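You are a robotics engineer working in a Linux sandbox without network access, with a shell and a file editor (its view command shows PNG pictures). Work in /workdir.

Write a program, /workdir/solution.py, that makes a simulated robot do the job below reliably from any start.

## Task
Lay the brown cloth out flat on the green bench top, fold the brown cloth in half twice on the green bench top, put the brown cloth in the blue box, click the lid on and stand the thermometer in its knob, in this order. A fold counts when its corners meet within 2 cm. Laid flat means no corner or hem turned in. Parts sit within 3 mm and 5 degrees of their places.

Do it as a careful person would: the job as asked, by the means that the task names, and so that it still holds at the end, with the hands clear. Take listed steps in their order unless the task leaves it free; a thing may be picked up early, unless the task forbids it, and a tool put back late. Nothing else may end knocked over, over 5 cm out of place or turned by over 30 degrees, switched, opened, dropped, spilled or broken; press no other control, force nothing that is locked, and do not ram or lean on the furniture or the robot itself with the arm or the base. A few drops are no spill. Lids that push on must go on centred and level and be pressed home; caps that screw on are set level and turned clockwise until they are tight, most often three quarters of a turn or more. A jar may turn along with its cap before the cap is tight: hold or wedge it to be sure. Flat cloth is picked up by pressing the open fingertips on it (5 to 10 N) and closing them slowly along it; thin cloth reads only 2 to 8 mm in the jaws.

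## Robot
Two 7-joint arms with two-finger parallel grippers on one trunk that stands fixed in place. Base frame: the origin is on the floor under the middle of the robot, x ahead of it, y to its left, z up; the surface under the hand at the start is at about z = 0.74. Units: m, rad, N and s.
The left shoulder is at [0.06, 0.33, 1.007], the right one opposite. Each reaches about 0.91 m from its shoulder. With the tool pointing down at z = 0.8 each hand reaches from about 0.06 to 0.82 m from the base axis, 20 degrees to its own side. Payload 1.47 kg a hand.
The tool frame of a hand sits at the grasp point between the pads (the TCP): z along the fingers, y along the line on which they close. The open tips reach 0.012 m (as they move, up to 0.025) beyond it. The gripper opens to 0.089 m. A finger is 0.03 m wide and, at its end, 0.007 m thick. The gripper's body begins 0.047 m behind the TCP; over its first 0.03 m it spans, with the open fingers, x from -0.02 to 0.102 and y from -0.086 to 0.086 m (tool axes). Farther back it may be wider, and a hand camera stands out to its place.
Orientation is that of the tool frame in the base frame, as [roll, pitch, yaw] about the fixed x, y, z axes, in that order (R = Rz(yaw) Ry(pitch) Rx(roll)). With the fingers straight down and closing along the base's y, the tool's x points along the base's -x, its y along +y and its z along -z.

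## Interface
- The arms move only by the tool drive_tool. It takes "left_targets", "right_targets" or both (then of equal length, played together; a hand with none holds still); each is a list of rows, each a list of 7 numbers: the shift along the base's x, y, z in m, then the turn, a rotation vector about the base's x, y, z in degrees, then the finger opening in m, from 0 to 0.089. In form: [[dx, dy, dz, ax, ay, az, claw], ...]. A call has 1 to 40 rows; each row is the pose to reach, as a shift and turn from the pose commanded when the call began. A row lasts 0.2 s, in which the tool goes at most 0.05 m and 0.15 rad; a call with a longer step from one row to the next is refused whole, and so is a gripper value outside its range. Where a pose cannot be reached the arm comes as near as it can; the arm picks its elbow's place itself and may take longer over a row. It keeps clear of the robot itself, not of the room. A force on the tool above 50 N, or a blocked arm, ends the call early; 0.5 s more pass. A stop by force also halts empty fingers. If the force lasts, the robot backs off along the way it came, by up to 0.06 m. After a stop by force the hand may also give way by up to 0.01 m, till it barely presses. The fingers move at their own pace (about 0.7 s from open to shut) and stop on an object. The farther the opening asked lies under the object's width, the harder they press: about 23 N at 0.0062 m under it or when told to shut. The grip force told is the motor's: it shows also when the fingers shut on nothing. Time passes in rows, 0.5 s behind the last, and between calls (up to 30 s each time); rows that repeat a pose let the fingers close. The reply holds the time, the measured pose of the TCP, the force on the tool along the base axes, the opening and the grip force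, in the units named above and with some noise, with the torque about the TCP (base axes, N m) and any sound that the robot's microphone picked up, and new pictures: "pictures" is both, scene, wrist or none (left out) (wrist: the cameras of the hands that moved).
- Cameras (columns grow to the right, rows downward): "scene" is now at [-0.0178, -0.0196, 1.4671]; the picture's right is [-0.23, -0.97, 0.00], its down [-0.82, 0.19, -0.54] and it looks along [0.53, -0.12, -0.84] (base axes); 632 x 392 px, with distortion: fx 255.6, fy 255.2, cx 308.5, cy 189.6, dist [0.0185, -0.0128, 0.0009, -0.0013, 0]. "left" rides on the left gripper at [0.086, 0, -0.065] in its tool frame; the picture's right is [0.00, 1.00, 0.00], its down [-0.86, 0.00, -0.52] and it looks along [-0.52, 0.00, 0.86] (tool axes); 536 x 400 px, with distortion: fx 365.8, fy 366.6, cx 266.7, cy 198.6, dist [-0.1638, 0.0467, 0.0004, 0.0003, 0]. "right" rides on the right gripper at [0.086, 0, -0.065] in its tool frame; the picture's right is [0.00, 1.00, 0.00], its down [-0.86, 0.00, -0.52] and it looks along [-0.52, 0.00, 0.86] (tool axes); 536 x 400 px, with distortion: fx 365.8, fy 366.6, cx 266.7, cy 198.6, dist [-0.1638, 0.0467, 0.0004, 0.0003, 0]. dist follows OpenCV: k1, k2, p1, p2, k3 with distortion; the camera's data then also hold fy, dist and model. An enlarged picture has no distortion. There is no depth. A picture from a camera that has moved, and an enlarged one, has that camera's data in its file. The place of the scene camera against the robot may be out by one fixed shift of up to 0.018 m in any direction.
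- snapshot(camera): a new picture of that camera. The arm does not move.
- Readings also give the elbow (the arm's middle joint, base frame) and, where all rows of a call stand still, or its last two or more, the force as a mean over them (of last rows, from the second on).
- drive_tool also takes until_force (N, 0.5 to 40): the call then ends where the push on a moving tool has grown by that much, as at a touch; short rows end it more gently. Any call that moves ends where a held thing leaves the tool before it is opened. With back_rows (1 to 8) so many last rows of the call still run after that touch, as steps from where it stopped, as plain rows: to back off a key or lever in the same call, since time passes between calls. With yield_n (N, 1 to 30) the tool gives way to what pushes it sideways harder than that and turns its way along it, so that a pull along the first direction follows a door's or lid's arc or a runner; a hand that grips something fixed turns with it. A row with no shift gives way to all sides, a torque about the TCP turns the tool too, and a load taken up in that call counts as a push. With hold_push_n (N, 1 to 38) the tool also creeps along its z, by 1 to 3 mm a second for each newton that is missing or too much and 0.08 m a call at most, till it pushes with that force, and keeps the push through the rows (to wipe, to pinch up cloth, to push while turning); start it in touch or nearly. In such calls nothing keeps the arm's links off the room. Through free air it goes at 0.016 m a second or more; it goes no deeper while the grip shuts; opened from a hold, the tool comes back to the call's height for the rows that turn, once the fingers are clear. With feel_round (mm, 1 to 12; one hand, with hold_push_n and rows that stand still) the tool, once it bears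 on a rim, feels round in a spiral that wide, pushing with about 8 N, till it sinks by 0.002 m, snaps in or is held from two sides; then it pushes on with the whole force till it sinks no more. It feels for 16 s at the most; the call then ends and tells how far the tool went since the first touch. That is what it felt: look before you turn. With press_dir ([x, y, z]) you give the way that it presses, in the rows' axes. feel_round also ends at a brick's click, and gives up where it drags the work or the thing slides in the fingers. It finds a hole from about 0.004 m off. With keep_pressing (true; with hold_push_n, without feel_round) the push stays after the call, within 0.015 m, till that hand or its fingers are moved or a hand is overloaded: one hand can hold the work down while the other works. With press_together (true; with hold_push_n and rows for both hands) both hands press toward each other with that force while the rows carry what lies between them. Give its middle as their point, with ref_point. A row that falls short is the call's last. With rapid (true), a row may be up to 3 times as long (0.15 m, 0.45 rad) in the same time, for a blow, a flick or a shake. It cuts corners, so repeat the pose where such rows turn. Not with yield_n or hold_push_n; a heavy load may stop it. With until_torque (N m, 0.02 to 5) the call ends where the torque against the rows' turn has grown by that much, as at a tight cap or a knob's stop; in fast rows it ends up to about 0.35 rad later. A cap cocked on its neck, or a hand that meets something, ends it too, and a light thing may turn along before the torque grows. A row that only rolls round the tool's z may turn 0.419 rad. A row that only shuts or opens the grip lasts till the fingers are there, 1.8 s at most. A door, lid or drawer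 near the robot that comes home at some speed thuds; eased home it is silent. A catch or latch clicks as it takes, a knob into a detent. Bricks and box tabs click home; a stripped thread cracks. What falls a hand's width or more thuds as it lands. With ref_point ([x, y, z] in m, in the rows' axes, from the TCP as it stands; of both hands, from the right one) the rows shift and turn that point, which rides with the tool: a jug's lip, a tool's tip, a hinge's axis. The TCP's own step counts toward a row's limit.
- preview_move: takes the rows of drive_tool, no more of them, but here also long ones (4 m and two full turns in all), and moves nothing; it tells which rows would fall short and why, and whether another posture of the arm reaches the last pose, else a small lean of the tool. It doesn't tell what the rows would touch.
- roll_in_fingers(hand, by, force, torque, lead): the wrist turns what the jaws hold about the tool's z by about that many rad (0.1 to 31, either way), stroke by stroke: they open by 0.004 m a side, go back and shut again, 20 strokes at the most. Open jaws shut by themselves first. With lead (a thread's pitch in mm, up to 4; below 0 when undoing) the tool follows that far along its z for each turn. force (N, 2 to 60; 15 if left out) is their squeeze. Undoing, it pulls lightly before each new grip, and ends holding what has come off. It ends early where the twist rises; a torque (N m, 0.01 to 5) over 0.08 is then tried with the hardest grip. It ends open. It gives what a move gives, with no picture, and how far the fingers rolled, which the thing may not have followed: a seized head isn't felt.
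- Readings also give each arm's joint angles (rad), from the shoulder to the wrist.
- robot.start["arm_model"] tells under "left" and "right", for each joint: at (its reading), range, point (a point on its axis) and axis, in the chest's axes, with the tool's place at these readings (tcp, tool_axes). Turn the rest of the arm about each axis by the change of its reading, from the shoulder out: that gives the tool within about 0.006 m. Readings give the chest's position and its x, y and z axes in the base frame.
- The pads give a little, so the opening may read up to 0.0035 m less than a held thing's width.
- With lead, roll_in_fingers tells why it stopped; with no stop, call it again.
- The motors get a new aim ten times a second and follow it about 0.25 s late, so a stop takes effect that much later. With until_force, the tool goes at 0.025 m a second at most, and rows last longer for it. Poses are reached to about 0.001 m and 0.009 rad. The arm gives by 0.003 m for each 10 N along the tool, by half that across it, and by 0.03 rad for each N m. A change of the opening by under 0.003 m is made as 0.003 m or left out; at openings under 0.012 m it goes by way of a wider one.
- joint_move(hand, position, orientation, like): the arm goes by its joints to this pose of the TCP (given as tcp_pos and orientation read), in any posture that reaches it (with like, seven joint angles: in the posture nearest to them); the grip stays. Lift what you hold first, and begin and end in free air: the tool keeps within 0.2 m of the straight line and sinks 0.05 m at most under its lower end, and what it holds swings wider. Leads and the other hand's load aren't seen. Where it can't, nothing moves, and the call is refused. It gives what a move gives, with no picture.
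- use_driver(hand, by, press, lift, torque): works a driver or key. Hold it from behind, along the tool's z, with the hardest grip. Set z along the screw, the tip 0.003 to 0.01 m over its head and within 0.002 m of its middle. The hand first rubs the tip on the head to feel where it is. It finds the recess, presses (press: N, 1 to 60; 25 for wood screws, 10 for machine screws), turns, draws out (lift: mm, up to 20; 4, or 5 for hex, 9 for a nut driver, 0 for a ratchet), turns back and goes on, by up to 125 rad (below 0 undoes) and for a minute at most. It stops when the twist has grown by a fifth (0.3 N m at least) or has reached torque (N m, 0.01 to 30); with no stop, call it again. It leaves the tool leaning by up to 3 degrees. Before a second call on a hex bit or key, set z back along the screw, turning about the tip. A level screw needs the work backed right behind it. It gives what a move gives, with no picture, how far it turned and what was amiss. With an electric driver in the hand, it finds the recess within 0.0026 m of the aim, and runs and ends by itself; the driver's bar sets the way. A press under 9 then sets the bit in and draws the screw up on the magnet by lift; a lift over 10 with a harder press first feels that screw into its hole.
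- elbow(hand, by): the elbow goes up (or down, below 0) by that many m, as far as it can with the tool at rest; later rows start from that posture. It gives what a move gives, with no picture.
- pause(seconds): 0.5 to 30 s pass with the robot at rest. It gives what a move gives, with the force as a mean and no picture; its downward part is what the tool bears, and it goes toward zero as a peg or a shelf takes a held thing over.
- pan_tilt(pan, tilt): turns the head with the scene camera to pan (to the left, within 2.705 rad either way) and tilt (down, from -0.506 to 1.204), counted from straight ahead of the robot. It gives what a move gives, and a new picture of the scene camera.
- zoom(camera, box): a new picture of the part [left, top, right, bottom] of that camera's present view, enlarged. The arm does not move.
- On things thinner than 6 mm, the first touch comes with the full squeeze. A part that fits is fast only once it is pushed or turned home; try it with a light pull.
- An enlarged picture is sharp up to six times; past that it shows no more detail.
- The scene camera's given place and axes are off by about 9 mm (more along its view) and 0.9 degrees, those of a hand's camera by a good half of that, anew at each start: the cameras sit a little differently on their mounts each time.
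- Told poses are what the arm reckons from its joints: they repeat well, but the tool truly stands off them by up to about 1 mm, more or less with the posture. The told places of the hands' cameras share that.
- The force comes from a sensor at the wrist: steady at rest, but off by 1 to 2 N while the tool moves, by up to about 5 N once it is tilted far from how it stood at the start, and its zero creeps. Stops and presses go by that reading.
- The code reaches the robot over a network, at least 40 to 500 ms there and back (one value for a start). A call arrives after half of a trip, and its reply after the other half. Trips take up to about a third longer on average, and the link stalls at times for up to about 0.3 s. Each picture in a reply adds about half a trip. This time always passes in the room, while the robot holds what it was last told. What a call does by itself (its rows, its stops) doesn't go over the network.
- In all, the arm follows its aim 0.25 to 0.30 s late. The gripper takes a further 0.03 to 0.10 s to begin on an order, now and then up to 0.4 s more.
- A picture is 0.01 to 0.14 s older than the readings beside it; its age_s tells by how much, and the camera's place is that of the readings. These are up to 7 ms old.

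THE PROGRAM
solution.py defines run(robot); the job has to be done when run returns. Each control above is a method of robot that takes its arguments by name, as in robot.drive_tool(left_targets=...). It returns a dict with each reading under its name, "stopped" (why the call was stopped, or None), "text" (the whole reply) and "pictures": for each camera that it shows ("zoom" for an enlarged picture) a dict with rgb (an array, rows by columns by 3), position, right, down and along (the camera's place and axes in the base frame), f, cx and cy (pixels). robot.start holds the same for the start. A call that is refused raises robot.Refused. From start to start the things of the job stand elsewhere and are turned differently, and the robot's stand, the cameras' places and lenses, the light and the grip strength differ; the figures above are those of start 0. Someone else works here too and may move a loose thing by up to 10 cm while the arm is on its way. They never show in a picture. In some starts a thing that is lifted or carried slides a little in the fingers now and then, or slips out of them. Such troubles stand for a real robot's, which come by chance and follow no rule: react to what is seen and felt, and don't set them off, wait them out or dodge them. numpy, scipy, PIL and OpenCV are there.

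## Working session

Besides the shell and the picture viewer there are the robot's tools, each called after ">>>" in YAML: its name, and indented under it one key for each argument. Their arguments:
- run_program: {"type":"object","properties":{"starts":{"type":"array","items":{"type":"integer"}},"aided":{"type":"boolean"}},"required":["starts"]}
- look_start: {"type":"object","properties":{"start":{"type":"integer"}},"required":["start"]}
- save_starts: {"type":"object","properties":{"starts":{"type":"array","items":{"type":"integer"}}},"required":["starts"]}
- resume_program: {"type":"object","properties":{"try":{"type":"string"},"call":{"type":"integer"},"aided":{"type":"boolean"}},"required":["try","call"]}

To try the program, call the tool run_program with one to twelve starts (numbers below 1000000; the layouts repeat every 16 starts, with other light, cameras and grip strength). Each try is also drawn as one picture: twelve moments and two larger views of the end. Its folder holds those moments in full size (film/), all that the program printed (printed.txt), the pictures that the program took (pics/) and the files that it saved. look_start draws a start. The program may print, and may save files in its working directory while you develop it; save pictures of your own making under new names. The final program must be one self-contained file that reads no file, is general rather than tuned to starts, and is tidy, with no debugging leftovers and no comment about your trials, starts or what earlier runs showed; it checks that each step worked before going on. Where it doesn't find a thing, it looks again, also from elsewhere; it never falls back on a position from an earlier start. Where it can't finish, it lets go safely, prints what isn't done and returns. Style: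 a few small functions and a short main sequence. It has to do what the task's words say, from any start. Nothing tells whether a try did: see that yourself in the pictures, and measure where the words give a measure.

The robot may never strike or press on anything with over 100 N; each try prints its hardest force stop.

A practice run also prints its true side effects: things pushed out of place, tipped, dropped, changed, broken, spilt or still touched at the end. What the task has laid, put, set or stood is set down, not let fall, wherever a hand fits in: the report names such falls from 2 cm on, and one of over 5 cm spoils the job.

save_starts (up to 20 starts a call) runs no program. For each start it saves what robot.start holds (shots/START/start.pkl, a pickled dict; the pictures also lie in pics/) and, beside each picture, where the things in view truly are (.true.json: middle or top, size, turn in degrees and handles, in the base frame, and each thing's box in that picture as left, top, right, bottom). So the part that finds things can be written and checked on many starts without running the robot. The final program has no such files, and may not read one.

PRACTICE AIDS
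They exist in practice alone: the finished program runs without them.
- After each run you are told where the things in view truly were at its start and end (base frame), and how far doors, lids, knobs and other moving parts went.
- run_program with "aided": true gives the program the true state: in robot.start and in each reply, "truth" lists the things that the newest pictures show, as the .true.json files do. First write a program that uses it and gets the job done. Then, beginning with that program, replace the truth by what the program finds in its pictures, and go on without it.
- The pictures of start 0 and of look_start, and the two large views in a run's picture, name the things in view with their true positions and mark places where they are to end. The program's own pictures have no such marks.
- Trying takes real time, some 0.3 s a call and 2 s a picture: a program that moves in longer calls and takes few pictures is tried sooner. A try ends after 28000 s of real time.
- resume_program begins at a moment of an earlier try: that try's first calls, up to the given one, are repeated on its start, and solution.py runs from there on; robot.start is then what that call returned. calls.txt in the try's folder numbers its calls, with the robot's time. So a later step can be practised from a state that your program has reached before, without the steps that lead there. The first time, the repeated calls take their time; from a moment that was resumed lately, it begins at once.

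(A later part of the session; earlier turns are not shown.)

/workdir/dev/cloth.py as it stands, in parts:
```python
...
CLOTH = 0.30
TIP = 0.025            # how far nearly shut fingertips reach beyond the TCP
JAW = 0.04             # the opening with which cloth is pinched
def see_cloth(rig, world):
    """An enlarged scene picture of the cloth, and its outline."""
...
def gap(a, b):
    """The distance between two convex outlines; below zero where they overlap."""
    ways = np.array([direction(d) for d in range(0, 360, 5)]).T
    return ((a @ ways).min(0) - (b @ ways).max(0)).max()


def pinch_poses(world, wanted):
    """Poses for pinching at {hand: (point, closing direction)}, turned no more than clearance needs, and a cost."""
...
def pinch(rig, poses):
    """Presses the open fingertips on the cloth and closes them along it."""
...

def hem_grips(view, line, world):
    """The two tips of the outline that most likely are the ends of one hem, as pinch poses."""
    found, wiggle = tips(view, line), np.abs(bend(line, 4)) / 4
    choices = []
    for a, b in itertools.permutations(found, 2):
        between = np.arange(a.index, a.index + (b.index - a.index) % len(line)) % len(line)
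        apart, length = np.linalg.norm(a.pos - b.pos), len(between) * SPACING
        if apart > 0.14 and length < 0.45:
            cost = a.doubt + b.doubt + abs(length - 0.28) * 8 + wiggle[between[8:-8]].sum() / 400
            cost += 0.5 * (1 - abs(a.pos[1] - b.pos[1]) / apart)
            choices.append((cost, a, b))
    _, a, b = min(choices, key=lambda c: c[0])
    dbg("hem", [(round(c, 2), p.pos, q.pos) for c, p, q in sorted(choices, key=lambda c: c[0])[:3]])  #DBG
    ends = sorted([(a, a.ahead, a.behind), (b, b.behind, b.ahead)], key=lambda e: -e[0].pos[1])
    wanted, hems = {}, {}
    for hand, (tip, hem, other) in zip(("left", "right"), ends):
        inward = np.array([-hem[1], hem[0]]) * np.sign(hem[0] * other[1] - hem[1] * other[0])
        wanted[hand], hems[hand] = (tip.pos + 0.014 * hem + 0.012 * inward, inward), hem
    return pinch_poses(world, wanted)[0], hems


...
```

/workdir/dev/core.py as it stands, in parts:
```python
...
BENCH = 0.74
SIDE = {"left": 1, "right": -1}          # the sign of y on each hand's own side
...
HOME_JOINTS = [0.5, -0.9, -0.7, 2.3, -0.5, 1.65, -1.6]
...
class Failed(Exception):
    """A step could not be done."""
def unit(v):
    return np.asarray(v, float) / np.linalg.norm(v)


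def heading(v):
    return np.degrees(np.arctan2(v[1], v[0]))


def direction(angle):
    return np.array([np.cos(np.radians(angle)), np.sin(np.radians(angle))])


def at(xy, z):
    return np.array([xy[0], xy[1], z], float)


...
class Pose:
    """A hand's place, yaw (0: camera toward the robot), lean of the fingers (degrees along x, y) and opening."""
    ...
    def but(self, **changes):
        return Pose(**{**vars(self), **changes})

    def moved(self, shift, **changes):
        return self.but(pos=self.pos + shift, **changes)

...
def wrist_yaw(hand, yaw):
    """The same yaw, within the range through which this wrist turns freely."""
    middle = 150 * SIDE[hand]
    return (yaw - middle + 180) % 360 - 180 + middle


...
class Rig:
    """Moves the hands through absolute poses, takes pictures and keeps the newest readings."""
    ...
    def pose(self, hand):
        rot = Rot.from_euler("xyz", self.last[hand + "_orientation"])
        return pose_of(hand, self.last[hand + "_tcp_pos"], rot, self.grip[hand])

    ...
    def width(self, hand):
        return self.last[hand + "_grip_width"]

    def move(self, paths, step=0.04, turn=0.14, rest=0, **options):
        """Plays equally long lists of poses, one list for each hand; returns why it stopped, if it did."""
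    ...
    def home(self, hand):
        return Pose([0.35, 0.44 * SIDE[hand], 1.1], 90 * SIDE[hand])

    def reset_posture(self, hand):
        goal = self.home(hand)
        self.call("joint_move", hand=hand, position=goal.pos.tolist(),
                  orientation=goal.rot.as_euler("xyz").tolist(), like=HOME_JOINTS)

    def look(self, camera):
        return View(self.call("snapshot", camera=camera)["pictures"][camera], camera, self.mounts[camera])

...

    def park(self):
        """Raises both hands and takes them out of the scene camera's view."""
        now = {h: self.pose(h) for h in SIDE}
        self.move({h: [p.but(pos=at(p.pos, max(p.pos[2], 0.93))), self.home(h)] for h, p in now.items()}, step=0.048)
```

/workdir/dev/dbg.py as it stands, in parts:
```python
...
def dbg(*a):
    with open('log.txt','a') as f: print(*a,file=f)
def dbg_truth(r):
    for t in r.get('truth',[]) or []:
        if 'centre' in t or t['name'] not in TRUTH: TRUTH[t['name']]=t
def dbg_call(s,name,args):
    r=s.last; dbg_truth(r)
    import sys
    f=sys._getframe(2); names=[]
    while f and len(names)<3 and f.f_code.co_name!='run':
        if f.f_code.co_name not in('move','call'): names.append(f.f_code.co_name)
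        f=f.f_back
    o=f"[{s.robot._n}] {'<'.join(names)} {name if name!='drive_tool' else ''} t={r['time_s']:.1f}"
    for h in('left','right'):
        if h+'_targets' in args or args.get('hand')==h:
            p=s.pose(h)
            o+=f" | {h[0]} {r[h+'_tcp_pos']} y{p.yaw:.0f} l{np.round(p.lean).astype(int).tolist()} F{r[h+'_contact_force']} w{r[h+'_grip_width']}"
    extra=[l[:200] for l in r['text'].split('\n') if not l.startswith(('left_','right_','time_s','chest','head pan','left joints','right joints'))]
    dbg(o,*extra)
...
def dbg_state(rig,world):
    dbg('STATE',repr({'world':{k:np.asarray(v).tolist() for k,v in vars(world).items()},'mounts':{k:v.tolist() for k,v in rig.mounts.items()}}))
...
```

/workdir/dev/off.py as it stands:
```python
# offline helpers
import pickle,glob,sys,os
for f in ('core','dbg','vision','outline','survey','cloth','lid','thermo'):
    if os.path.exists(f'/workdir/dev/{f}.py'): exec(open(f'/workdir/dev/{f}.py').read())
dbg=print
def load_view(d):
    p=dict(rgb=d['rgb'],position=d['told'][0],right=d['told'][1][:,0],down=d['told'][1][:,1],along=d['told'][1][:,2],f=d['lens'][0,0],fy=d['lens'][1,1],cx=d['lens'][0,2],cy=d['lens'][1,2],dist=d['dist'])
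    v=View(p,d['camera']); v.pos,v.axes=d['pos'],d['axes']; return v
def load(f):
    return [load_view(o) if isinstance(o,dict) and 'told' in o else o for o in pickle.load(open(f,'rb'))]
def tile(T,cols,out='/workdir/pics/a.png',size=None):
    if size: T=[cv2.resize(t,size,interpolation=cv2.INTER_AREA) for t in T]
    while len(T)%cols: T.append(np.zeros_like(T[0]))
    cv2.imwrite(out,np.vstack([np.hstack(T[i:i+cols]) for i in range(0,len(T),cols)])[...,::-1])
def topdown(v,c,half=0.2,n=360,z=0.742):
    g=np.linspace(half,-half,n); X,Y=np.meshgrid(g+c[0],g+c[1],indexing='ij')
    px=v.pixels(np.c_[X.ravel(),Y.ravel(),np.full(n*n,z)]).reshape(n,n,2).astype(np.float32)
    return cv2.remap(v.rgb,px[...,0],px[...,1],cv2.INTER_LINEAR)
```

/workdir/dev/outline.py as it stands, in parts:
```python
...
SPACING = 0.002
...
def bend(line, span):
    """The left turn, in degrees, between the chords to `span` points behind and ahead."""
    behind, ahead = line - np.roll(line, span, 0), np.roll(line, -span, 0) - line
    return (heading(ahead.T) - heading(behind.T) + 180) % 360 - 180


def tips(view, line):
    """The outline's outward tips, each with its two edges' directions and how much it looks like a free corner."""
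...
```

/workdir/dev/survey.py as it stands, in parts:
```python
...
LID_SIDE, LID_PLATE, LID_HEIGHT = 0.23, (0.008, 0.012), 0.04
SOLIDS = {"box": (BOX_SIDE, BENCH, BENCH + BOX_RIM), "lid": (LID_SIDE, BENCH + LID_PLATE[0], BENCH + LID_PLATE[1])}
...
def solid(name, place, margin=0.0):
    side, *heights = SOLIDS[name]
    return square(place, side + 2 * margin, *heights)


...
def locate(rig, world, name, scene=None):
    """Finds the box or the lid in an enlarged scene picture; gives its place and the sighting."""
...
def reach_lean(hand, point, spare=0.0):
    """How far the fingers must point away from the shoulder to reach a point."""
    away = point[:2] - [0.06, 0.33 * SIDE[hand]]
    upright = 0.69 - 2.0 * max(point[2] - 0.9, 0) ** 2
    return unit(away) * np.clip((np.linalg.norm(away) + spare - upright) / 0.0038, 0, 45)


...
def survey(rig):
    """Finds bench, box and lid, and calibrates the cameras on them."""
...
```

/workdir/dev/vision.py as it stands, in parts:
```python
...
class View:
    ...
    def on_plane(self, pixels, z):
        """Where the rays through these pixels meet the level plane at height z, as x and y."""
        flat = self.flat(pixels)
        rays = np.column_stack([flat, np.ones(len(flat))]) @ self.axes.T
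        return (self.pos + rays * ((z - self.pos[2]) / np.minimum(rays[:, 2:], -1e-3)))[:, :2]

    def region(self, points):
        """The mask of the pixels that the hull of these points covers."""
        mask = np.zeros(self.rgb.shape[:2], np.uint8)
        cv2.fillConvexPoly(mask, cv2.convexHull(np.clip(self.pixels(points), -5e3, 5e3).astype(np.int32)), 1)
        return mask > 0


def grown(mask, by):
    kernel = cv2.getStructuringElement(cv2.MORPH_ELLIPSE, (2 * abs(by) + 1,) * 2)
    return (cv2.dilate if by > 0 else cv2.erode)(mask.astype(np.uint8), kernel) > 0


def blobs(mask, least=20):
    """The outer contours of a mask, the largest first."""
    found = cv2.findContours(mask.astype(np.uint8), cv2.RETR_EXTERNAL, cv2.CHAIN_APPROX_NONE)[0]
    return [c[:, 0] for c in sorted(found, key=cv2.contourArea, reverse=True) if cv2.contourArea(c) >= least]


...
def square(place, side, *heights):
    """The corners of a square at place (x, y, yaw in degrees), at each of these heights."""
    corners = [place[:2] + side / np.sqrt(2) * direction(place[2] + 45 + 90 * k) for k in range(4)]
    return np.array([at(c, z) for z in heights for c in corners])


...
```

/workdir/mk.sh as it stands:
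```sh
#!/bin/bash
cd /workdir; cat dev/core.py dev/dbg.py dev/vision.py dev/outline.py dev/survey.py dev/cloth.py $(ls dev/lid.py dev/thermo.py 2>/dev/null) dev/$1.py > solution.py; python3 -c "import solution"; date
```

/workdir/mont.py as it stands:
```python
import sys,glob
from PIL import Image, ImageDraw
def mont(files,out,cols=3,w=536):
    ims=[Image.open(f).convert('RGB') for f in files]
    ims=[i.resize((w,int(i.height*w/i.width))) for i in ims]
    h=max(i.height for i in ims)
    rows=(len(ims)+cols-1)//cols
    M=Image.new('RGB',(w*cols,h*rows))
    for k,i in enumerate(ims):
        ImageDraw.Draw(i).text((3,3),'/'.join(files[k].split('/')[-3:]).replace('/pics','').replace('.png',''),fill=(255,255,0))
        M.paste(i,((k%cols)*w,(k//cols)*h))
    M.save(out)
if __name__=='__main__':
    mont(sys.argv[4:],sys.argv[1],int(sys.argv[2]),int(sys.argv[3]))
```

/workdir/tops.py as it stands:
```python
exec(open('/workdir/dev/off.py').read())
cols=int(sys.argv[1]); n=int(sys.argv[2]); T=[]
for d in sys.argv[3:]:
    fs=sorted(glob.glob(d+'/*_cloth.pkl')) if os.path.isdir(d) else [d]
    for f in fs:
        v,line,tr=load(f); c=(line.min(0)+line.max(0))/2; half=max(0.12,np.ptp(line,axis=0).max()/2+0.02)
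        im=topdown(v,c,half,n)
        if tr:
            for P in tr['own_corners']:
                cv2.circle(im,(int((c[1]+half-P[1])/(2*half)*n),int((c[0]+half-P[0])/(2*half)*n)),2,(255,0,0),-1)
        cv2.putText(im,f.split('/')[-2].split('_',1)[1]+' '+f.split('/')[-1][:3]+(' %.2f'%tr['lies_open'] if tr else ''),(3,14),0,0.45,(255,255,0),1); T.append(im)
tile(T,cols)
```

```bash
cd /workdir; python3 tops.py 6 300 runs/007_*; cut -c1-330 runs/007_start7/log.txt | tail -n +8 | grep -v STATE | head -32
```

```text
[9] survey  t=20.9 | l [0.5952, 0.3888, 1.0] y-0 l[0, 0] F[0.0, 0.0, 0.1] w0.089 | r [0.4185, -0.2681, 1.0908] y0 l[0, 0] F[0.1, -0.1, 0.3] w0.089
calibrated 0.3345858518730733 {'box': array([ 0.4681, -0.277 , -0.2128]), 'lid': array([  0.6518,   0.3744, -44.8155])} {'left': array([-0.0021, -0.0054, -0.0006,  0.0036, -0.0032,  0.0081]), 'right': array([ 0.0056, -0.0057, -0.0075, -0.0074, -0.0051,  0.0013]), 'scene': array([-0.0035,  0.0015,  0.006 ,  0.007 ,  0.0152,  0.00
bench [[ 0.2452  0.6479]
 [ 0.2478 -0.5494]
 [ 0.9483 -0.5479]
 [ 0.9458  0.6494]]
[10] park  t=25.3 | l [0.3499, 0.4392, 1.1001] y90 l[0, 0] F[0.3, -0.2, 0.2] w0.089 | r [0.3496, -0.4409, 1.0997] y-90 l[0, 0] F[0.3, -0.3, -0.2] w0.089
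[11] look<see_cloth snapshot t=25.3 taken
[12] zoom<see_cloth zoom t=25.3 4.93 times; it has an f, cx and cy of its own
   TRUE cloth  [[0.457, 0.14, 0.741], [0.532, 0.1, 0.741], [0.34, -0.013, 0.741], [0.354, 0.171, 0.742]] 0.31 0.809
hem [(np.float64(1.94), array([0.3533, 0.1704]), array([ 0.3292, -0.0214])), (np.float64(3.74), array([ 0.3292, -0.0214]), array([0.5425, 0.0713])), (np.float64(4.2), array([ 0.3292, -0.0214]), array([0.5389, 0.1219]))]
[13] pinch  t=32.7 | l [0.3571, 0.1528, 0.7941] y242 l[0, 0] F[0.0, 0.2, 0.5] w0.04 | r [0.3385, -0.004, 0.7951] y-258 l[0, 0] F[0.2, 0.1, -0.1] w0.04
[14] pinch  t=34.3 | l [0.3571, 0.1518, 0.7694] y242 l[0, 0] F[0.0, 0.0, 0.5] w0.04 | r [0.3379, -0.0061, 0.7685] y-258 l[0, 0] F[0.0, 0.0, 0.3] w0.04
[15] pinch  t=43.3 | l [0.3582, 0.1519, 0.7658] y241 l[1, 0] F[-0.2, -0.1, 7.3] w0.0026 | r [0.3394, -0.0044, 0.7673] y-258 l[1, 0] F[1.0, -0.4, 6.7] w0.0058
[16] hang_and_lay  t=45.2 | l [0.3573, 0.1419, 0.8633] y241 l[0, 0] F[0.1, 0.1, 0.4] w0.0026 | r [0.3384, 0.0044, 0.864] y-258 l[0, 0] F[0.0, -0.2, 0.0] w0.0026
[17] hang_and_lay  t=47.1 | l [0.3495, 0.1395, 1.0001] y241 l[0, 0] F[0.0, -0.3, 0.3] w0.0026 | r [0.3479, -0.0314, 0.9996] y-258 l[0, 0] F[0.3, -0.3, -0.3] w0.0026
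[18] hang_and_lay  t=49.5 | l [0.3486, 0.1678, 1.0001] y241 l[0, 0] F[0.0, -2.0, 0.0] w0.0026 | r [0.3482, -0.0599, 1.0002] y-258 l[0, 0] F[-0.1, 2.6, -0.1] w0.0026 stopped in row 4 (left hand): the force on the tool changed by as much as was asked; the commanded pose now lies on the row's line, as far along as the tool got
[19] hang_and_lay  t=53.3 | l [0.6458, 0.1625, 1.1149] y270 l[30, 0] F[-0.7, 0.1, 1.2] w0.0026 | r [0.6459, -0.0542, 1.1144] y-270 l[30, 0] F[0.5, -0.2, -0.5] w0.0026
[20] hang_and_lay  t=54.9 | l [0.6451, 0.1686, 1.1146] y269 l[30, 0] F[-0.7, -1.6, 1.1] w0.0026 | r [0.6446, -0.0609, 1.1151] y-270 l[30, 0] F[0.6, 1.2, -0.3] w0.0026 stopped in row 2 (left hand): the force on the tool changed by as much as was asked; the commanded pose now lies on the row's line, as far along as the tool got
half 0.11275
[21] hang_and_lay  t=56.8 | l [0.6453, 0.1675, 1.1146] y270 l[30, 0] F[-0.7, -0.2, 0.9] w0.0026 | r [0.6456, -0.0592, 1.1148] y-271 l[30, -1] F[0.5, -0.1, -0.6] w0.0026
[22] hang_and_lay  t=63.5 | l [0.3898, 0.1664, 0.8344] y270 l[30, 0] F[-0.3, 0.1, 1.3] w0.0026 | r [0.3844, -0.0586, 0.829] y-270 l[30, 0] F[0.1, 0.0, -0.5] w0.0026 left hand out of reach, approached as far as the arm can: row 21 (row 21: the arm would meet the robot's body; short by 0.008 m and 0.0 rad)
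[23] hang_and_lay  t=65.6 | l [0.3908, 0.1662, 0.8347] y270 l[30, 0] F[-0.5, -0.3, 1.2] w0.0051 | r [0.3598, -0.0592, 0.815] y-270 l[30, 0] F[0.5, 0.0, -0.5] w0.0051 left hand out of reach, approached as far as the arm can: row 1 (row 1: the arm would meet the robot's body; short by 0.03 m and 0.0 rad)
[24] hang_and_lay  t=67.0 | l [0.3908, 0.1663, 0.8346] y270 l[30, 0] F[-0.5, -0.3, 0.8] w0.0198 | r [0.3465, -0.0587, 0.8134] y-270 l[30, 0] F[-0.1, -0.7, -0.4] w0.0198 left hand out of reach, approached as far as the arm can: row 1 (row 1: the arm would meet the robot's body; short by 0.017 m and 0.0 rad)
[25] park  t=73.8 | l [0.3496, 0.4398, 1.0999] y90 l[0, 0] F[0.1, 0.1, 0.0] w0.089 | r [0.3498, -0.4397, 1.0998] y-90 l[0, 0] F[0.1, -0.1, 0.3] w0.089
[26] look<see_cloth snapshot t=73.8 taken
[27] zoom<see_cloth zoom t=73.8 3.85 times; it has an f, cx and cy of its own
   TRUE cloth  [[0.669, 0.193, 0.741], [0.666, -0.085, 0.741], [0.352, -0.053, 0.741], [0.362, 0.175, 0.741]] 0.85 0.764
hem [(np.float64(1.83), array([0.6671, 0.1916]), array([0.3575, 0.1883])), (np.float64(2.12), array([0.3575, 0.1883]), array([ 0.3473, -0.0726])), (np.float64(2.26), array([ 0.6803, -0.0955]), array([0.6671, 0.1916]))]
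[28] pinch  t=80.3 | l [0.6534, 0.18, 0.7946] y181 l[0, 0] F[0.4, 0.0, -0.1] w0.04 | r [0.372, 0.1759, 0.7941] y-177 l[0, 0] F[0.1, 0.0, 0.0] w0.0397
[29] pinch  t=81.8 | l [0.6529, 0.1787, 0.7693] y181 l[0, 0] F[0.1, -0.1, 0.2] w0.04 | r [0.3724, 0.1775, 0.7696] y-178 l[0, 0] F[0.1, 0.2, 0.3] w0.0397
[30] pinch  t=85.8 | l [0.6551, 0.1807, 0.7686] y181 l[0, 0] F[-0.6, 1.6, 7.1] w0.0 | r [0.3733, 0.1788, 0.7666] y-178 l[0, 0] F[-0.6, -1.3, 7.4] w0.0026
```

View /workdir/pics/a.png

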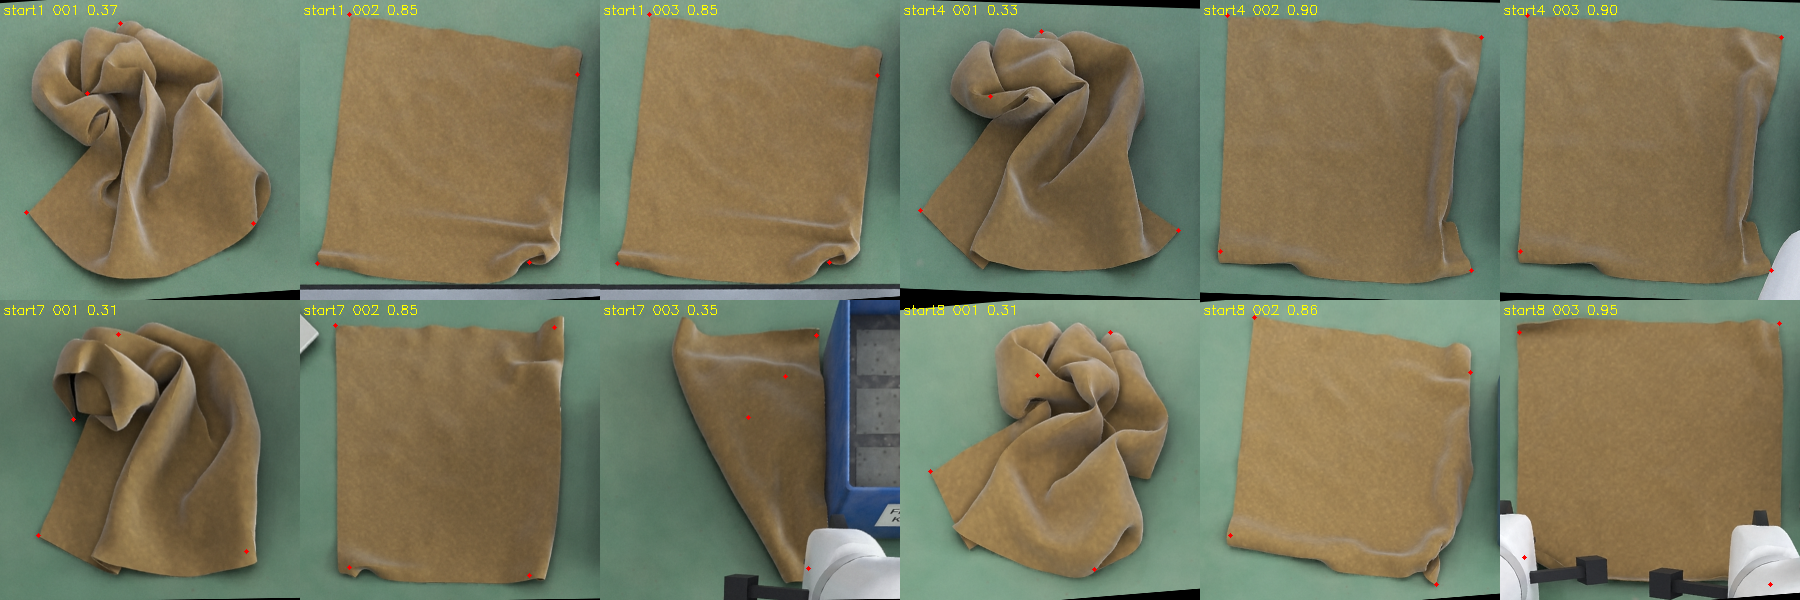

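```bash
cd /workdir; sed -i 's/    extra=\[l\[:200\]/    extra=[l.replace("the force on the tool changed by as much as was asked; the commanded pose now lies on the row'"'"'s line, as far along as the tool got","FORCE").replace("out of reach, approached as far as the arm can","SHORT").replace("; it has an f, cx and cy of its own","")[:260]/' dev/dbg.py
cat > lg.sh <<'EOF'
#!/bin/bash
# lg.sh run from to
awk -v a=$2 -v b=$3 'match($0,/^\[[0-9]+\]/){n=substr($0,2,RLENGTH-2)+0} n>=a&&n<=b' /workdir/runs/$1/log.txt | grep -v -e '^STATE' -e 'snapshot t=' -e 'zoom t=' | sed -e "s/the force on the tool changed by as much as was asked; the commanded pose now lies on the row's line, as far along as the tool got/FORCE/; s/out of reach, approached as far as the arm can/SHORT/; s/np.float64//g; s/array//g; s/, /,/g" | cut -c1-${4:-300}
EOF
chmod +x lg.sh; for s in 1 4 8; do echo == $s; ./lg.sh 007_start$s 22 42 | grep -e SHORT -e hem -e TRUE -e pinch -e stopped; done;  python3 mont.py pics/a.png 4 450 $(ls runs/007_start4/pics/*.png | grep -v zoom| tail -n +12 | head -8)
```

```text
== 1
[24] hang_and_lay  t=66.9 | l [0.3009,0.1862,0.8297] y90 l[23,0] F[-0.1,-0.1,0.1] w0.0197 | r [0.3005,-0.0784,0.8362] y-271 l[21,0] F[-0.3,-0.6,-0.2] w0.0197 left hand SHORT: row 4 (row 4: joint 7 at its end (1 is at the shoulder); short by 0.006 m and 0.017 rad)
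[25] park  t=71.0 | l [0.3165,0.2692,0.9865] y90 l[15,0] F[0.1,-0.4,0.0] w0.0435 | r [0.3179,-0.2027,0.9889] y-208 l[14,0] F[-0.3,-0.2,0.0] w0.0435 left hand SHORT: row 12 (row 12: joint 6,7 at its end (1 is at the shoulder); short by 0.006 m and 0.0 rad)
   TRUE cloth  [[0.637,0.158,0.741],[0.561,-0.128,0.742],[0.326,-0.068,0.741],[0.324,0.198,0.741]] 0.85 0.768
hem [((1.15),([ 0.5912,-0.1328]),([0.6348,0.1552])),((1.77),([0.6348,0.1552]),([0.3259,0.1966])),((3.34),([ 0.338 ,-0.1046]),([ 0.5912,-0.1328]))]
[28] pinch  t=73.0 | l [0.3246,0.2635,0.9835] y91 l[15,0] F[0.4,-0.1,0.1] w0.0856 | r [0.3342,-0.1972,0.9853] y-201 l[13,0] F[-0.2,-0.2,0.2] w0.0856 left hand SHORT: row 1 (row 1: joint 6,7 at its end (1 is at the shoulder); short by 0.011 m and 0.017 rad)
[29] pinch  t=74.3 | l [0.3411,0.2549,0.9694] y91 l[14,0] F[0.4,-0.1,0.2] w0.0403 | r [0.3566,-0.1898,0.9652] y-192 l[12,0] F[-0.2,-0.4,0.4] w0.0397 left hand SHORT: row 3 (row 3: joint 6,7 at its end (1 is at the shoulder); short by 0.012 m and 0.017 rad)
[30] pinch  t=78.2 | l [0.3495,0.2549,0.9383] y90 l[14,0] F[0.3,-0.2,0.2] w0.0 | r [0.3653,-0.1899,0.9247] y-192 l[12,0] F[-0.3,-0.2,0.4] w0.0
[31] hang_and_lay  t=79.3 | l [0.3484,0.2515,0.9676] y90 l[14,0] F[0.3,-0.4,0.0] w0.0 | r [0.3649,-0.1863,0.9647] y-192 l[12,0] F[-0.1,-0.3,0.0] w0.0 left hand SHORT: row 2 (row 2: joint 6,7 at its end (1 is at the shoulder); short by 0.011 m and 0.0 rad)
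[32] hang_and_lay  t=80.3 | l [0.3484,0.2516,0.9676] y90 l[14,0] F[0.4,-0.2,0.1] w0.0 | r [0.3615,-0.1725,0.982] y-192 l[6,0] F[-0.2,-0.3,0.1] w0.0 left hand SHORT: row 1 (row 1: joint 6,7 at its end (1 is at the shoulder); short by 0.018 m and 0.122 rad)
[33] hang_and_lay  t=81.4 | l [0.3484,0.2505,0.9686] y91 l[14,0] F[0.4,-0.2,0.0] w0.0 | r [0.3607,-0.166,0.9863] y-192 l[5,0] F[0.1,-0.1,0.3] w0.0 left hand SHORT: row 1 (row 1: joint 6,7 at its end (1 is at the shoulder); short by 0.008 m and 0.052 rad)
[34] hang_and_lay  t=82.3 | l [0.3472,0.2503,0.9686] y91 l[14,0] F[0.4,-0.3,0.2] w0.0 | r [0.3595,-0.1595,0.998] y-192 l[3,0] F[0.1,-0.1,0.3] w0.0 left hand SHORT: row 1 (row 1: joint 6,7 at its end (1 is at the shoulder); short by 0.017 m and 0.07 rad)
[35] hang_and_lay  t=83.4 | l [0.3498,0.2498,0.9694] y91 l[14,0] F[0.1,-0.1,0.1] w0.0 | r [0.3684,-0.159,1.0009] y-192 l[4,0] F[-0.2,-0.1,0.4] w0.0 left hand SHORT: row 1 (row 1: joint 6,7 at its end (1 is at the shoulder); short by 0.007 m and 0.0 rad)
[36] hang_and_lay  t=84.4 | l [0.3525,0.2491,0.9704] y91 l[14,1] F[0.1,-0.2,0.4] w0.0 | r [0.4012,-0.1584,1.0122] y-191 l[6,0] F[-0.2,-0.4,0.1] w0.0 left hand SHORT: row 1 (row 1: joint 6,7 at its end (1 is at the shoulder); short by 0.035 m and 0.017 rad)
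[37] hang_and_lay  t=85.6 | l [0.3558,0.2481,0.9717] y92 l[14,1] F[0.1,-0.2,0.2] w0.0 | r [0.4172,-0.1576,1.0152] y-191 l[8,0] F[-0.2,-0.1,0.2] w0.0 left hand SHORT: row 1 (row 1: joint 6,7 at its end (1 is at the shoulder); short by 0.016 m and 0.017 rad)
[40] hang_and_lay  t=90.7 | l [0.3334,0.2571,0.774] y96 l[30,0] F[0.0,-0.3,0.4] w0.0203 | r [0.3188,-0.1486,0.7861] y-185 l[30,0] F[-0.8,-0.9,0.4] w0.0203 left hand SHORT: row 1 (row 1: the arm would meet the robot's body; short by 0.019 m and 0.0 rad)
[41] park  t=93.5 | l [0.3373,0.3045,0.9751] y95 l[22,0] F[0.1,-0.2,0.3] w0.0412 | r [0.3283,-0.2398,0.9837] y-155 l[20,0] F[-0.1,-0.5,0.0] w0.042 left hand SHORT: row 9 (row 9: joint 6,7 at its end (1 is at the shoulder); short by 0.013 m and 0.035 rad)
== 4
[22] hang_and_lay  t=56.5 | l [0.3773,0.1423,0.8226] y270 l[30,0] F[-0.4,-0.2,0.2] w0.0023 | r [0.3701,-0.1311,0.8159] y-90 l[30,0] F[-0.1,0.2,-0.6] w0.0029 left hand SHORT: row 22 (row 22: the arm would meet the robot's body; short by 0.01 m and 0.0 rad)
[23] hang_and_lay  t=58.1 | l [0.3774,0.142,0.8228] y270 l[30,0] F[-0.6,0.1,0.2] w0.0072 | r [0.3422,-0.1314,0.8025] y-90 l[30,0] F[0.0,0.0,0.0] w0.006 left hand SHORT: row 1 (row 1: the arm would meet the robot's body; short by 0.035 m and 0.0 rad)
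[24] hang_and_lay  t=59.1 | l [0.3774,0.142,0.8228] y270 l[30,0] F[-0.7,0.1,0.3] w0.02 | r [0.3296,-0.1317,0.802] y-90 l[30,0] F[-0.1,0.0,-0.1] w0.02 left hand SHORT: row 1 (row 1: the arm would meet the robot's body; short by 0.018 m and 0.0 rad)
   TRUE cloth  [[0.657,0.143,0.741],[0.63,-0.176,0.743],[0.337,-0.163,0.741],[0.361,0.152,0.741]] 0.9 0.768
hem [((1.42),([0.6559,0.1424]),([0.347 ,0.1534])),((1.53),([ 0.6316,-0.1759]),([0.6559,0.1424])),((1.99),([0.347 ,0.1534]),([ 0.3372,-0.1632]))]
[28] pinch  t=71.1 | l [0.3602,0.1582,0.9398] y173 l[0,0] F[-0.5,-0.1,-0.1] w0.0428 | r [0.6184,0.0868,0.9443] y-174 l[0,0] F[-0.1,-0.1,0.1] w0.0424 right hand SHORT: row 16 (row 16: the arm is stretched; short by 0.013 m and 0.035 rad)
[29] pinch  t=74.2 | l [0.3604,0.1492,0.8547] y176 l[0,0] F[-0.4,-0.4,-0.3] w0.04 | r [0.628,0.1056,0.8668] y-177 l[0,0] F[0.2,0.0,0.0] w0.0396 right hand SHORT: row 8 (row 8: the arm is stretched; short by 0.012 m and 0.0 rad)
[30] pinch  t=79.1 | l [0.3606,0.1494,0.7947] y176 l[0,0] F[-0.5,-0.1,-0.4] w0.0 | r [0.6282,0.1056,0.7989] y-177 l[0,0] F[0.1,-0.1,0.3] w0.0
[31] hang_and_lay  t=80.8 | l [0.3601,0.1417,0.8753] y176 l[0,0] F[-0.5,0.3,-0.4] w0.0 | r [0.6265,0.1101,0.8589] y-177 l[0,0] F[0.0,-0.1,0.1] w0.0 right hand SHORT: row 4 (row 4: the arm is stretched; short by 0.021 m and 0.0 rad)
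[39] hang_and_lay  t=105.8 | l [0.2719,0.2025,0.7854] y87 l[30,0] F[-0.2,-0.2,-0.2] w0.02 | r [0.2561,-0.1929,0.7985] y-266 l[30,0] F[0.2,-0.3,0.0] w0.02 left hand SHORT: row 2 (row 2: the arm would meet the robot's body; short by 0.021 m and 0.0 rad)
[40] park  t=106.9 | l [0.2717,0.2025,0.7854] y87 l[30,0] F[-0.8,-0.7,-0.1] w0.02 | r [0.2564,-0.1917,0.8134] y-266 l[30,0] F[-0.2,0.0,0.1] w0.02 left hand SHORT: row 1 (row 1: the arm would meet the robot's body; short by 0.036 m and 0.0 rad) right hand out of reach,approached as far as the arm can
   TRUE cloth  [[0.657,0.143,0.741],[0.63,-0.176,0.743],[0.337,-0.163,0.741],[0.361,0.152,0.741]] 0.9 0.768
== 8
[22] hang_and_lay  t=53.1 | l [0.3457,0.1838,0.8405] y270 l[29,0] F[-0.2,-1.8,0.4] w0.0025 | r [0.3341,-0.071,0.8288] y-90 l[30,0] F[0.3,1.9,-0.9] w0.0037 left hand SHORT: row 22 (row 22: joint 3,7 at its end (1 is at the shoulder); short by 0.016 m and 0.0 rad)
[23] hang_and_lay  t=54.9 | l [0.3368,0.1836,0.8371] y270 l[29,0] F[0.0,-0.6,0.8] w0.0053 | r [0.3094,-0.0712,0.8149] y-90 l[30,0] F[0.5,0.4,-0.9] w0.0043 left hand SHORT: row 1 (row 1: joint 3,7 at its end (1 is at the shoulder); short by 0.022 m and 0.017 rad)
[24] hang_and_lay  t=56.3 | l [0.3175,0.1849,0.8334] y270 l[29,0] F[0.1,-0.2,0.5] w0.0201 | r [0.2803,-0.0712,0.8101] y-90 l[30,0] F[0.6,0.7,-0.8] w0.0205 left hand SHORT: row 2 (row 2: joint 3,7 at its end (1 is at the shoulder); short by 0.02 m and 0.0 rad)
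   TRUE cloth  [[0.61,0.156,0.745],[0.537,-0.127,0.743],[0.259,-0.082,0.744],[0.324,0.187,0.742]] 0.86 0.771
hem [((1.23),([ 0.5696,-0.125 ]),([0.6121,0.1563])),((1.57),([0.6121,0.1563]),([0.3116,0.1912])),((3.17),([0.3116,0.1912]),([ 0.2592,-0.0811]))]
[28] pinch  t=67.8 | l [0.5967,0.1458,0.7951] y77 l[0,0] F[-0.2,0.5,-0.1] w0.0397 | r [0.5575,-0.1119,0.795] y-90 l[0,0] F[0.5,0.2,-0.1] w0.0403
[29] pinch  t=69.2 | l [0.5973,0.1446,0.7686] y77 l[0,0] F[-0.3,-0.1,-0.1] w0.04 | r [0.5577,-0.1106,0.7695] y-90 l[0,0] F[0.5,0.0,0.2] w0.0403
[30] pinch  t=73.9 | l [0.5979,0.1444,0.7657] y76 l[0,0] F[-1.4,0.3,6.5] w0.0025 | r [0.5582,-0.11,0.768] y-89 l[0,0] F[-1.1,-0.2,7.0] w0.0087
[33] hang_and_lay  t=79.2 | l [0.578,0.1891,0.9999] y76 l[0,0] F[-0.2,-2.0,-0.2] w0.0025 | r [0.5782,-0.0769,1.0007] y-89 l[0,0] F[0.5,1.9,0.0] w0.0084 stopped in row 3 (right hand): FORCE
[35] hang_and_lay  t=82.8 | l [0.5956,0.1897,1.1154] y90 l[30,0] F[0.0,-2.8,0.3] w0.0025 | r [0.5949,-0.0777,1.1149] y-90 l[30,0] F[0.1,2.7,-1.1] w0.0084 stopped in row 2 (right hand): FORCE
[37] hang_and_lay  t=92.4 | l [0.2533,0.187,0.7797] y90 l[30,0] F[0.0,-1.0,0.4] w0.0025 | r [0.2353,-0.0761,0.7732] y-90 l[30,0] F[0.6,1.0,-1.0] w0.0084 left hand SHORT: row 28 (row 28: joint 3,4 at its end (1 is at the shoulder); short by 0.019 m and 0.0 rad)
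[38] hang_and_lay  t=94.2 | l [0.2527,0.1866,0.78] y90 l[30,1] F[-0.1,-0.7,0.6] w0.0205 | r [0.2352,-0.0762,0.7744] y-90 l[30,0] F[0.3,0.5,-0.8] w0.0205 left hand SHORT: row 1 (row 1: joint 3,4 at its end (1 is at the shoulder); short by 0.018 m and 0.0 rad)
[39] hang_and_lay  t=95.4 | l [0.2527,0.1868,0.7792] y90 l[30,1] F[-0.2,-0.7,0.4] w0.0205 | r [0.2247,-0.0757,0.7823] y-90 l[30,0] F[0.4,0.5,-0.6] w0.0205 left hand SHORT: row 1 (row 1: joint 3,4 at its end (1 is at the shoulder); short by 0.017 m and 0.0 rad)
[40] park  t=96.6 | l [0.2536,0.1859,0.7803] y90 l[30,1] F[-0.5,-0.7,0.2] w0.0205 | r [0.2251,-0.0757,0.819] y-90 l[30,0] F[0.3,0.4,-1.0] w0.0205 left hand SHORT: row 1 (row 1: joint 4 at its end (1 is at the shoulder); short by 0.036 m and 0.0 rad)
   TRUE cloth  [[0.264,0.189,0.78],[0.231,-0.111,0.741],[0.55,-0.121,0.741],[0.539,0.195,0.754]] 0.95 0.78
```

View /workdir/pics/a.png

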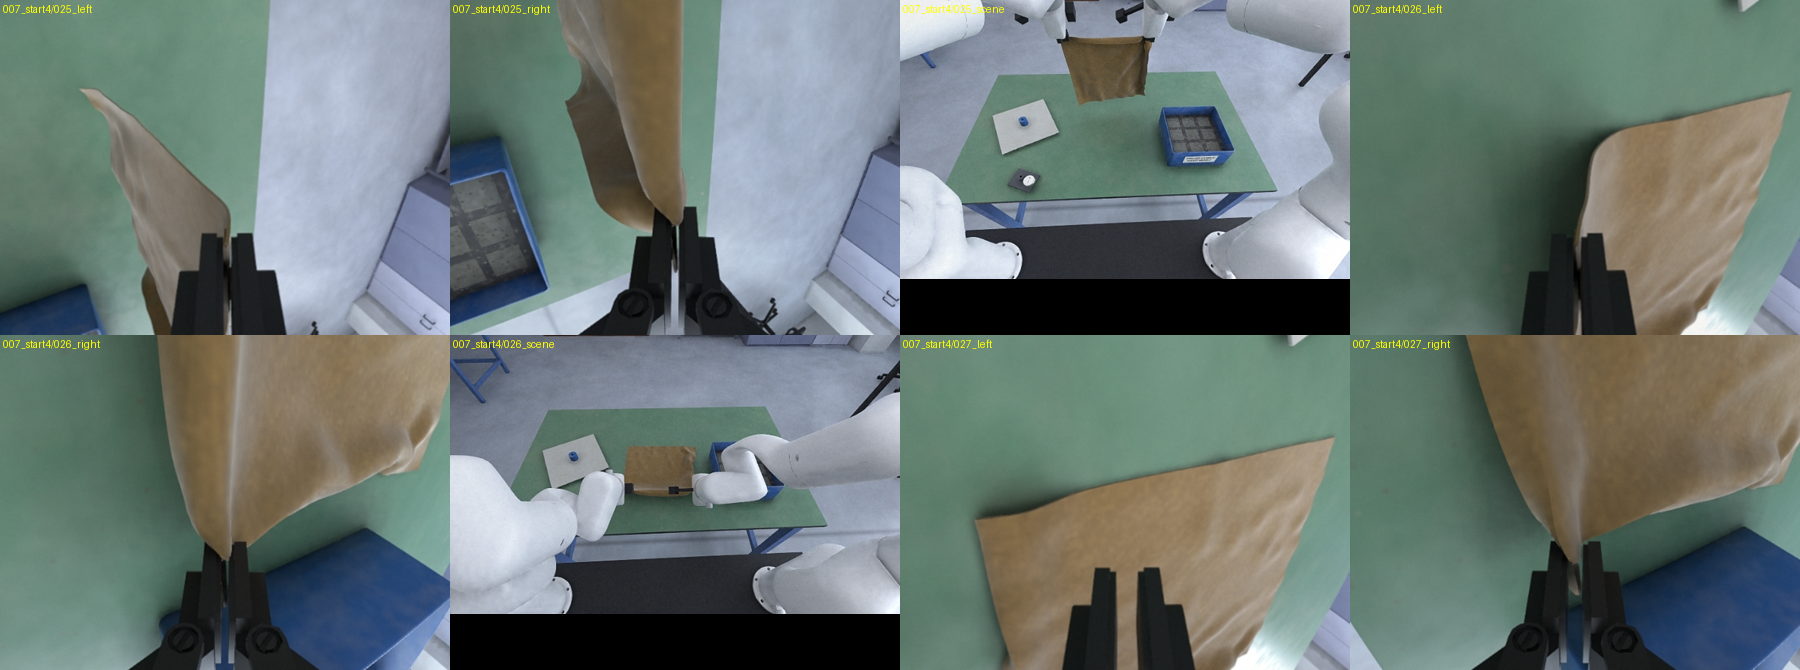

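```bash
cd /workdir; python3 - <<'EOF'
s=open('dev/core.py').read()
a=s.index("    def park(self):")
s=s[:a]+'''    def go(self, paths, **options):
        """A move that has to arrive."""
        if self.move(paths, **options):
            raise Failed("a move was cut short: " + self.last["stopped"])

    def park(self, *hands):
        """Raises the hands and takes them out of the scene camera's view, in their home posture."""
        now = {h: self.pose(h) for h in hands or SIDE}
        self.move({h: [p.but(pos=at(p.pos, max(p.pos[2], 0.93))), self.home(h)] for h, p in now.items()}, step=0.048)
        for hand in now:
            if np.abs(np.subtract(self.last[hand + "_joint angles"], HOME_JOINTS)).max() > 0.6:
                self.reset_posture(hand)

'''
open('dev/core.py','w').write(s)
s=open('dev/dbg.py').read()
s=s.replace("""w{r[h+'_grip_width']}\"""","""w{r[h+'_grip_width']}"+(f" q{np.round(r[h+'_joint angles'],1).tolist()}" if 'park' in names or 'reach' in (r['stopped'] or '') else '')""")
open('dev/dbg.py','w').write(s)

s=open('dev/cloth.py').read()
a=s.index("def hem_grips")
s=s[:a]+'''def stretch_of(hand, point):
    return np.linalg.norm(point[:2] - [0.06, 0.33 * SIDE[hand]])


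def corner_pinch(tip):
    inward = unit(tip.ahead + tip.behind)
    return tip.pos + (P["bite"] - JAW / 2) * inward, inward


def hem_grips(view, line, world):
    """The two tips of the outline that most likely are the ends of one hem, as pinch poses."""
    found, wiggle = tips(view, line), np.abs(bend(line, 4)) / 4
    choices = []
    for a, b in itertools.permutations(found, 2):
        between = np.arange(a.index, a.index + (b.index - a.index) % len(line)) % len(line)
        apart, length = np.linalg.norm(a.pos - b.pos), len(between) * SPACING
        if apart > 0.14 and length < 0.45:
            cost = a.doubt + b.doubt + abs(length - 0.28) * 8 + wiggle[between[8:-8]].sum() / 400
            for hands in (("left", "right"), ("right", "left")):
                ends = dict(zip(hands, [(a, a.ahead, a.behind), (b, b.behind, b.ahead)]))
                reach = max(stretch_of(h, e[0].pos) for h, e in ends.items())
                if reach < 0.71 and ends["left"][0].pos[1] > ends["right"][0].pos[1] - 0.3 * apart:
                    choices.append((cost + reach, ends))
    choices.sort(key=lambda c: c[0])
    dbg("hem", [(round(c, 2), e["left"][0].pos, e["right"][0].pos) for c, e in choices[:3]])  #DBG
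    ends = choices[0][1]
    poses = pinch_poses(world, {h: corner_pinch(e[0]) for h, e in ends.items()})[0]
    return poses, {h: laid_yaw(h, poses[h].yaw, hem, other) for h, (_, hem, other) in ends.items()}


def laid_yaw(hand, yaw, hem, other):
    """The yaw at which a pinched corner lies as it should, with its hem across and the cloth ahead of it."""
    turned = yaw + (-90 * SIDE[hand] - heading(hem) + 180) % 360 - 180
    if (hem[0] * other[1] - hem[1] * other[0]) * SIDE[hand] < 0:
        turned -= 2 * ((turned + 180) % 180 - 90)
    return SIDE[hand] * np.clip(SIDE[hand] * turned, -10, 310)


def hang_and_lay(rig, world, yaws):
    """Lifts the pinched hem, draws it taut and lays the cloth down toward the robot."""
    near, y = world.cloth_place - [CLOTH / 2, 0]
    far, top = near + CLOTH + 0.03, BENCH + TIP + CLOTH
    now = {h: rig.pose(h) for h in SIDE}
    middle, across = (now["left"].pos + now["right"].pos) / 2, now["left"].pos - now["right"].pos
    half, angle = np.linalg.norm(across) / 2 - 0.005, heading(across)

    def held(x, z, lean=0, part=1.0, wide=None):
        """Both hands, `part` of the way from how they pinched to side by side."""
        centre = np.array([x, middle[1] + part * (y - middle[1]), z])
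        arm = at(direction(angle + part * (90 - angle)) * (wide or half), 0)
        return {h: Pose(centre + SIDE[h] * arm, now[h].yaw + part * (yaws[h] - now[h].yaw), (lean, 0), 0.0)
                for h in SIDE}

    def through(*steps):
        return {h: [s[h] for s in steps] for h in SIDE}

    x = np.clip(middle[0], 0.42, 0.52)
    rig.go(through(held(middle[0], 0.86, part=0), held(middle[0], 0.95, part=0),
                   *[held(middle[0] + k * (x - middle[0]), 0.95 + 0.14 * k, part=k) for k in (0.25, 0.5, 0.75, 1)]),
           step=0.025)
    rig.move(held(x, 1.09, wide=0.22), step=0.01, until_force=P["taut"])
    half = (rig.pose("left").pos[1] - rig.pose("right").pos[1]) / 2 - 0.002
    dbg("half", half)  #DBG
    lean = max(np.linalg.norm(reach_lean(h, p.pos)) for h, p in held(far, top + 0.02).items())
    rig.go(held(far, top + 0.02, lean), step=0.025, rest=2, pictures="scene")
    low = BENCH + TIP + 0.004
    rig.go(through(held(far, top - 0.01, lean), held(near + 0.07, low + 0.025, P["lean"]), held(near + 0.01, low, P["lean"])), step=0.02, pictures="wrist")
    end = held(near + 0.01, low, P["lean"])
    rig.go({h: p.but(grip=0.016) for h, p in end.items()}, rest=2, pictures="wrist")
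    rig.go({h: [p.moved([-0.025, 0.025 * SIDE[h], 0.002], grip=0.016), p.moved([-0.03, 0.03 * SIDE[h], 0.04], grip=0.016)]
            for h, p in end.items()}, step=0.012)

'''
open('dev/cloth.py','w').write(s)
EOF
cat > dev/lid.py <<'EOF'

# ------------------------------------------------------------------ the lid

KNOB = 0.028


def small_things(world, scene):
    """Outlines, on the bench, of what stands there besides box, lid and cloth."""
    inner = world.bench.mean(0) + (world.bench - world.bench.mean(0)) * 0.97
    mask = scene.region([at(p, BENCH) for p in inner]) & ~scene.mask("green") & ~grown(scene.mask("brown"), 3)
    for name in SOLIDS:
        mask &= ~scene.region(solid(name, getattr(world, name), 0.012))
    outlines = [scene.on_plane(c, BENCH) for c in blobs(grown(grown(mask, -1), 1), 25)]
    return [o for o in outlines if np.ptp(o, axis=0).max() < 0.22]


def on_bench(world, points, margin):
    return all(cv2.pointPolygonTest(np.float32(world.bench), (float(p[0]), float(p[1])), True) > margin for p in points)


def knob_grip(hand, place, foot=BENCH, yaw=None):
    """The pose that holds the lid by its knob, leaning about the closing line if the reach calls for it."""
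    point = at(place, foot + LID_PLATE[1] + TIP + 0.004)
    lean = reach_lean(hand, point)
    if np.linalg.norm(lean) > 0:
        yaw = wrist_yaw(hand, heading(lean) + 180)
    point[2] += 0.012 * np.sin(np.radians(np.linalg.norm(lean)))
    return Pose(point - at(unit(lean + 1e-9), 0) * 0.015 * np.sin(np.radians(np.linalg.norm(lean))), yaw, lean, 0.06)


def take_lid(rig, world, hand, yaw):
    grip = knob_grip(hand, world.lid, yaw=yaw)
    rig.go({hand: [grip.but(pos=at(grip.pos, 0.93)), grip.moved([0, 0, 0.05])]})
    rig.go({hand: grip}, step=0.02)
    rig.go({hand: grip.but(grip=0.0)}, rest=3)
    if abs(rig.width(hand) - KNOB) > 0.006:
        raise Failed("the knob is not in the fingers")
    return grip.but(grip=0.0)


def shift_lid(rig, world, place, obstacles):
    """Carries the lid low over the bench with the left hand and sets it down at a new place."""
    grip = take_lid(rig, world, "left", 150)
    swept = np.vstack([solid("lid", p)[:, :2] for p in (world.lid, place)])
    lift = np.array([0, 0, 0.012 if all(gap(swept, o) > 0.01 for o in obstacles) else 0.058])
    turn = Rot.from_euler("z", place[2] - world.lid[2], degrees=True)
    goal = Pose(at(place, 0) + turn.apply(grip.pos - at(world.lid, 0)), grip.yaw + place[2] - world.lid[2],
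                turn.apply(at(grip.lean, 0))[:2], 0.0)
    rig.go({"left": [grip.moved(lift), goal.moved(lift), goal.moved([0, 0, 0.006])]}, step=0.025)
    rig.move({"left": goal.moved([0, 0, -0.006])}, step=0.004, until_force=3)
    here = rig.pose("left").but(grip=0.06)
    rig.go({"left": here}, rest=2)
    rig.go({"left": here.moved([0, 0, 0.06])})


def clear_lid(rig, world):
    """Moves the lid aside if it lies where the cloth is to be spread."""
    needed = square(np.r_[world.cloth_place + [0.02, 0], 0], CLOTH + 0.12, 0)[:, :2]
    if gap(solid("lid", world.lid)[:, :2], needed) > 0:
        return
    obstacles = small_things(world, rig.look("scene"))
    options = []
    for dx, dy, yaw in itertools.product(np.arange(-0.12, 0.2, 0.02), np.arange(0, 0.36, 0.02),
                                         (world.lid[2], 90 * round(world.lid[2] / 90))):
        place = np.r_[world.lid[:2] + [dx, dy], yaw]
        corners = solid("lid", place)[:, :2]
        if on_bench(world, corners, 0.005) and stretch_of("left", place) < 0.7:
            crowded = sum(max(0, 0.02 - gap(corners, o)) for o in obstacles) * 5 + max(0, 0.015 - gap(corners, needed))
            options.append((20 * crowded + np.hypot(dx, dy) + abs(yaw - world.lid[2]) / 1000, place))
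    place = min(options, key=lambda o: o[0])[1]
    dbg("lid to", place, [o.mean(0) for o in obstacles])  #DBG
    shift_lid(rig, world, place, obstacles)
    rig.park("left")
    world.lid = locate(rig, world, "lid")[0]

EOF
cat > dev/e3.py <<'EOF'
P={}
def run(robot):
    global JAW
    rig=Rig(robot); dbg_truth(robot.start)
    for h in SIDE: rig.reset_posture(h)
    world=survey(rig)
    world.cloth_place=np.array([max(0.37,world.bench[:,0].min()+0.05)+0.15, world.box[1]+0.111+0.07+0.15])
    rig.park()
    clear_lid(rig,world)
    dbg_state(rig,world)
    for k in range(3):
        P.update(bite=0.032 if k==0 else 0.022,taut=2.5,lean=0)
        view,line=see_cloth(rig,world)
        try:
            poses,yaws=hem_grips(view,line,world)
            pinch(rig,poses)
            hang_and_lay(rig,world,yaws)
        except Failed as e:
            dbg('FAILED',e); rig.move({h:rig.pose(h).but(grip=0.04) for h in SIDE},rest=2)
        rig.park()
    see_cloth(rig,world)
    print('real',_time.time()-_T0)
EOF
./mk.sh e3
```

```text
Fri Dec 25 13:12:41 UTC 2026
```

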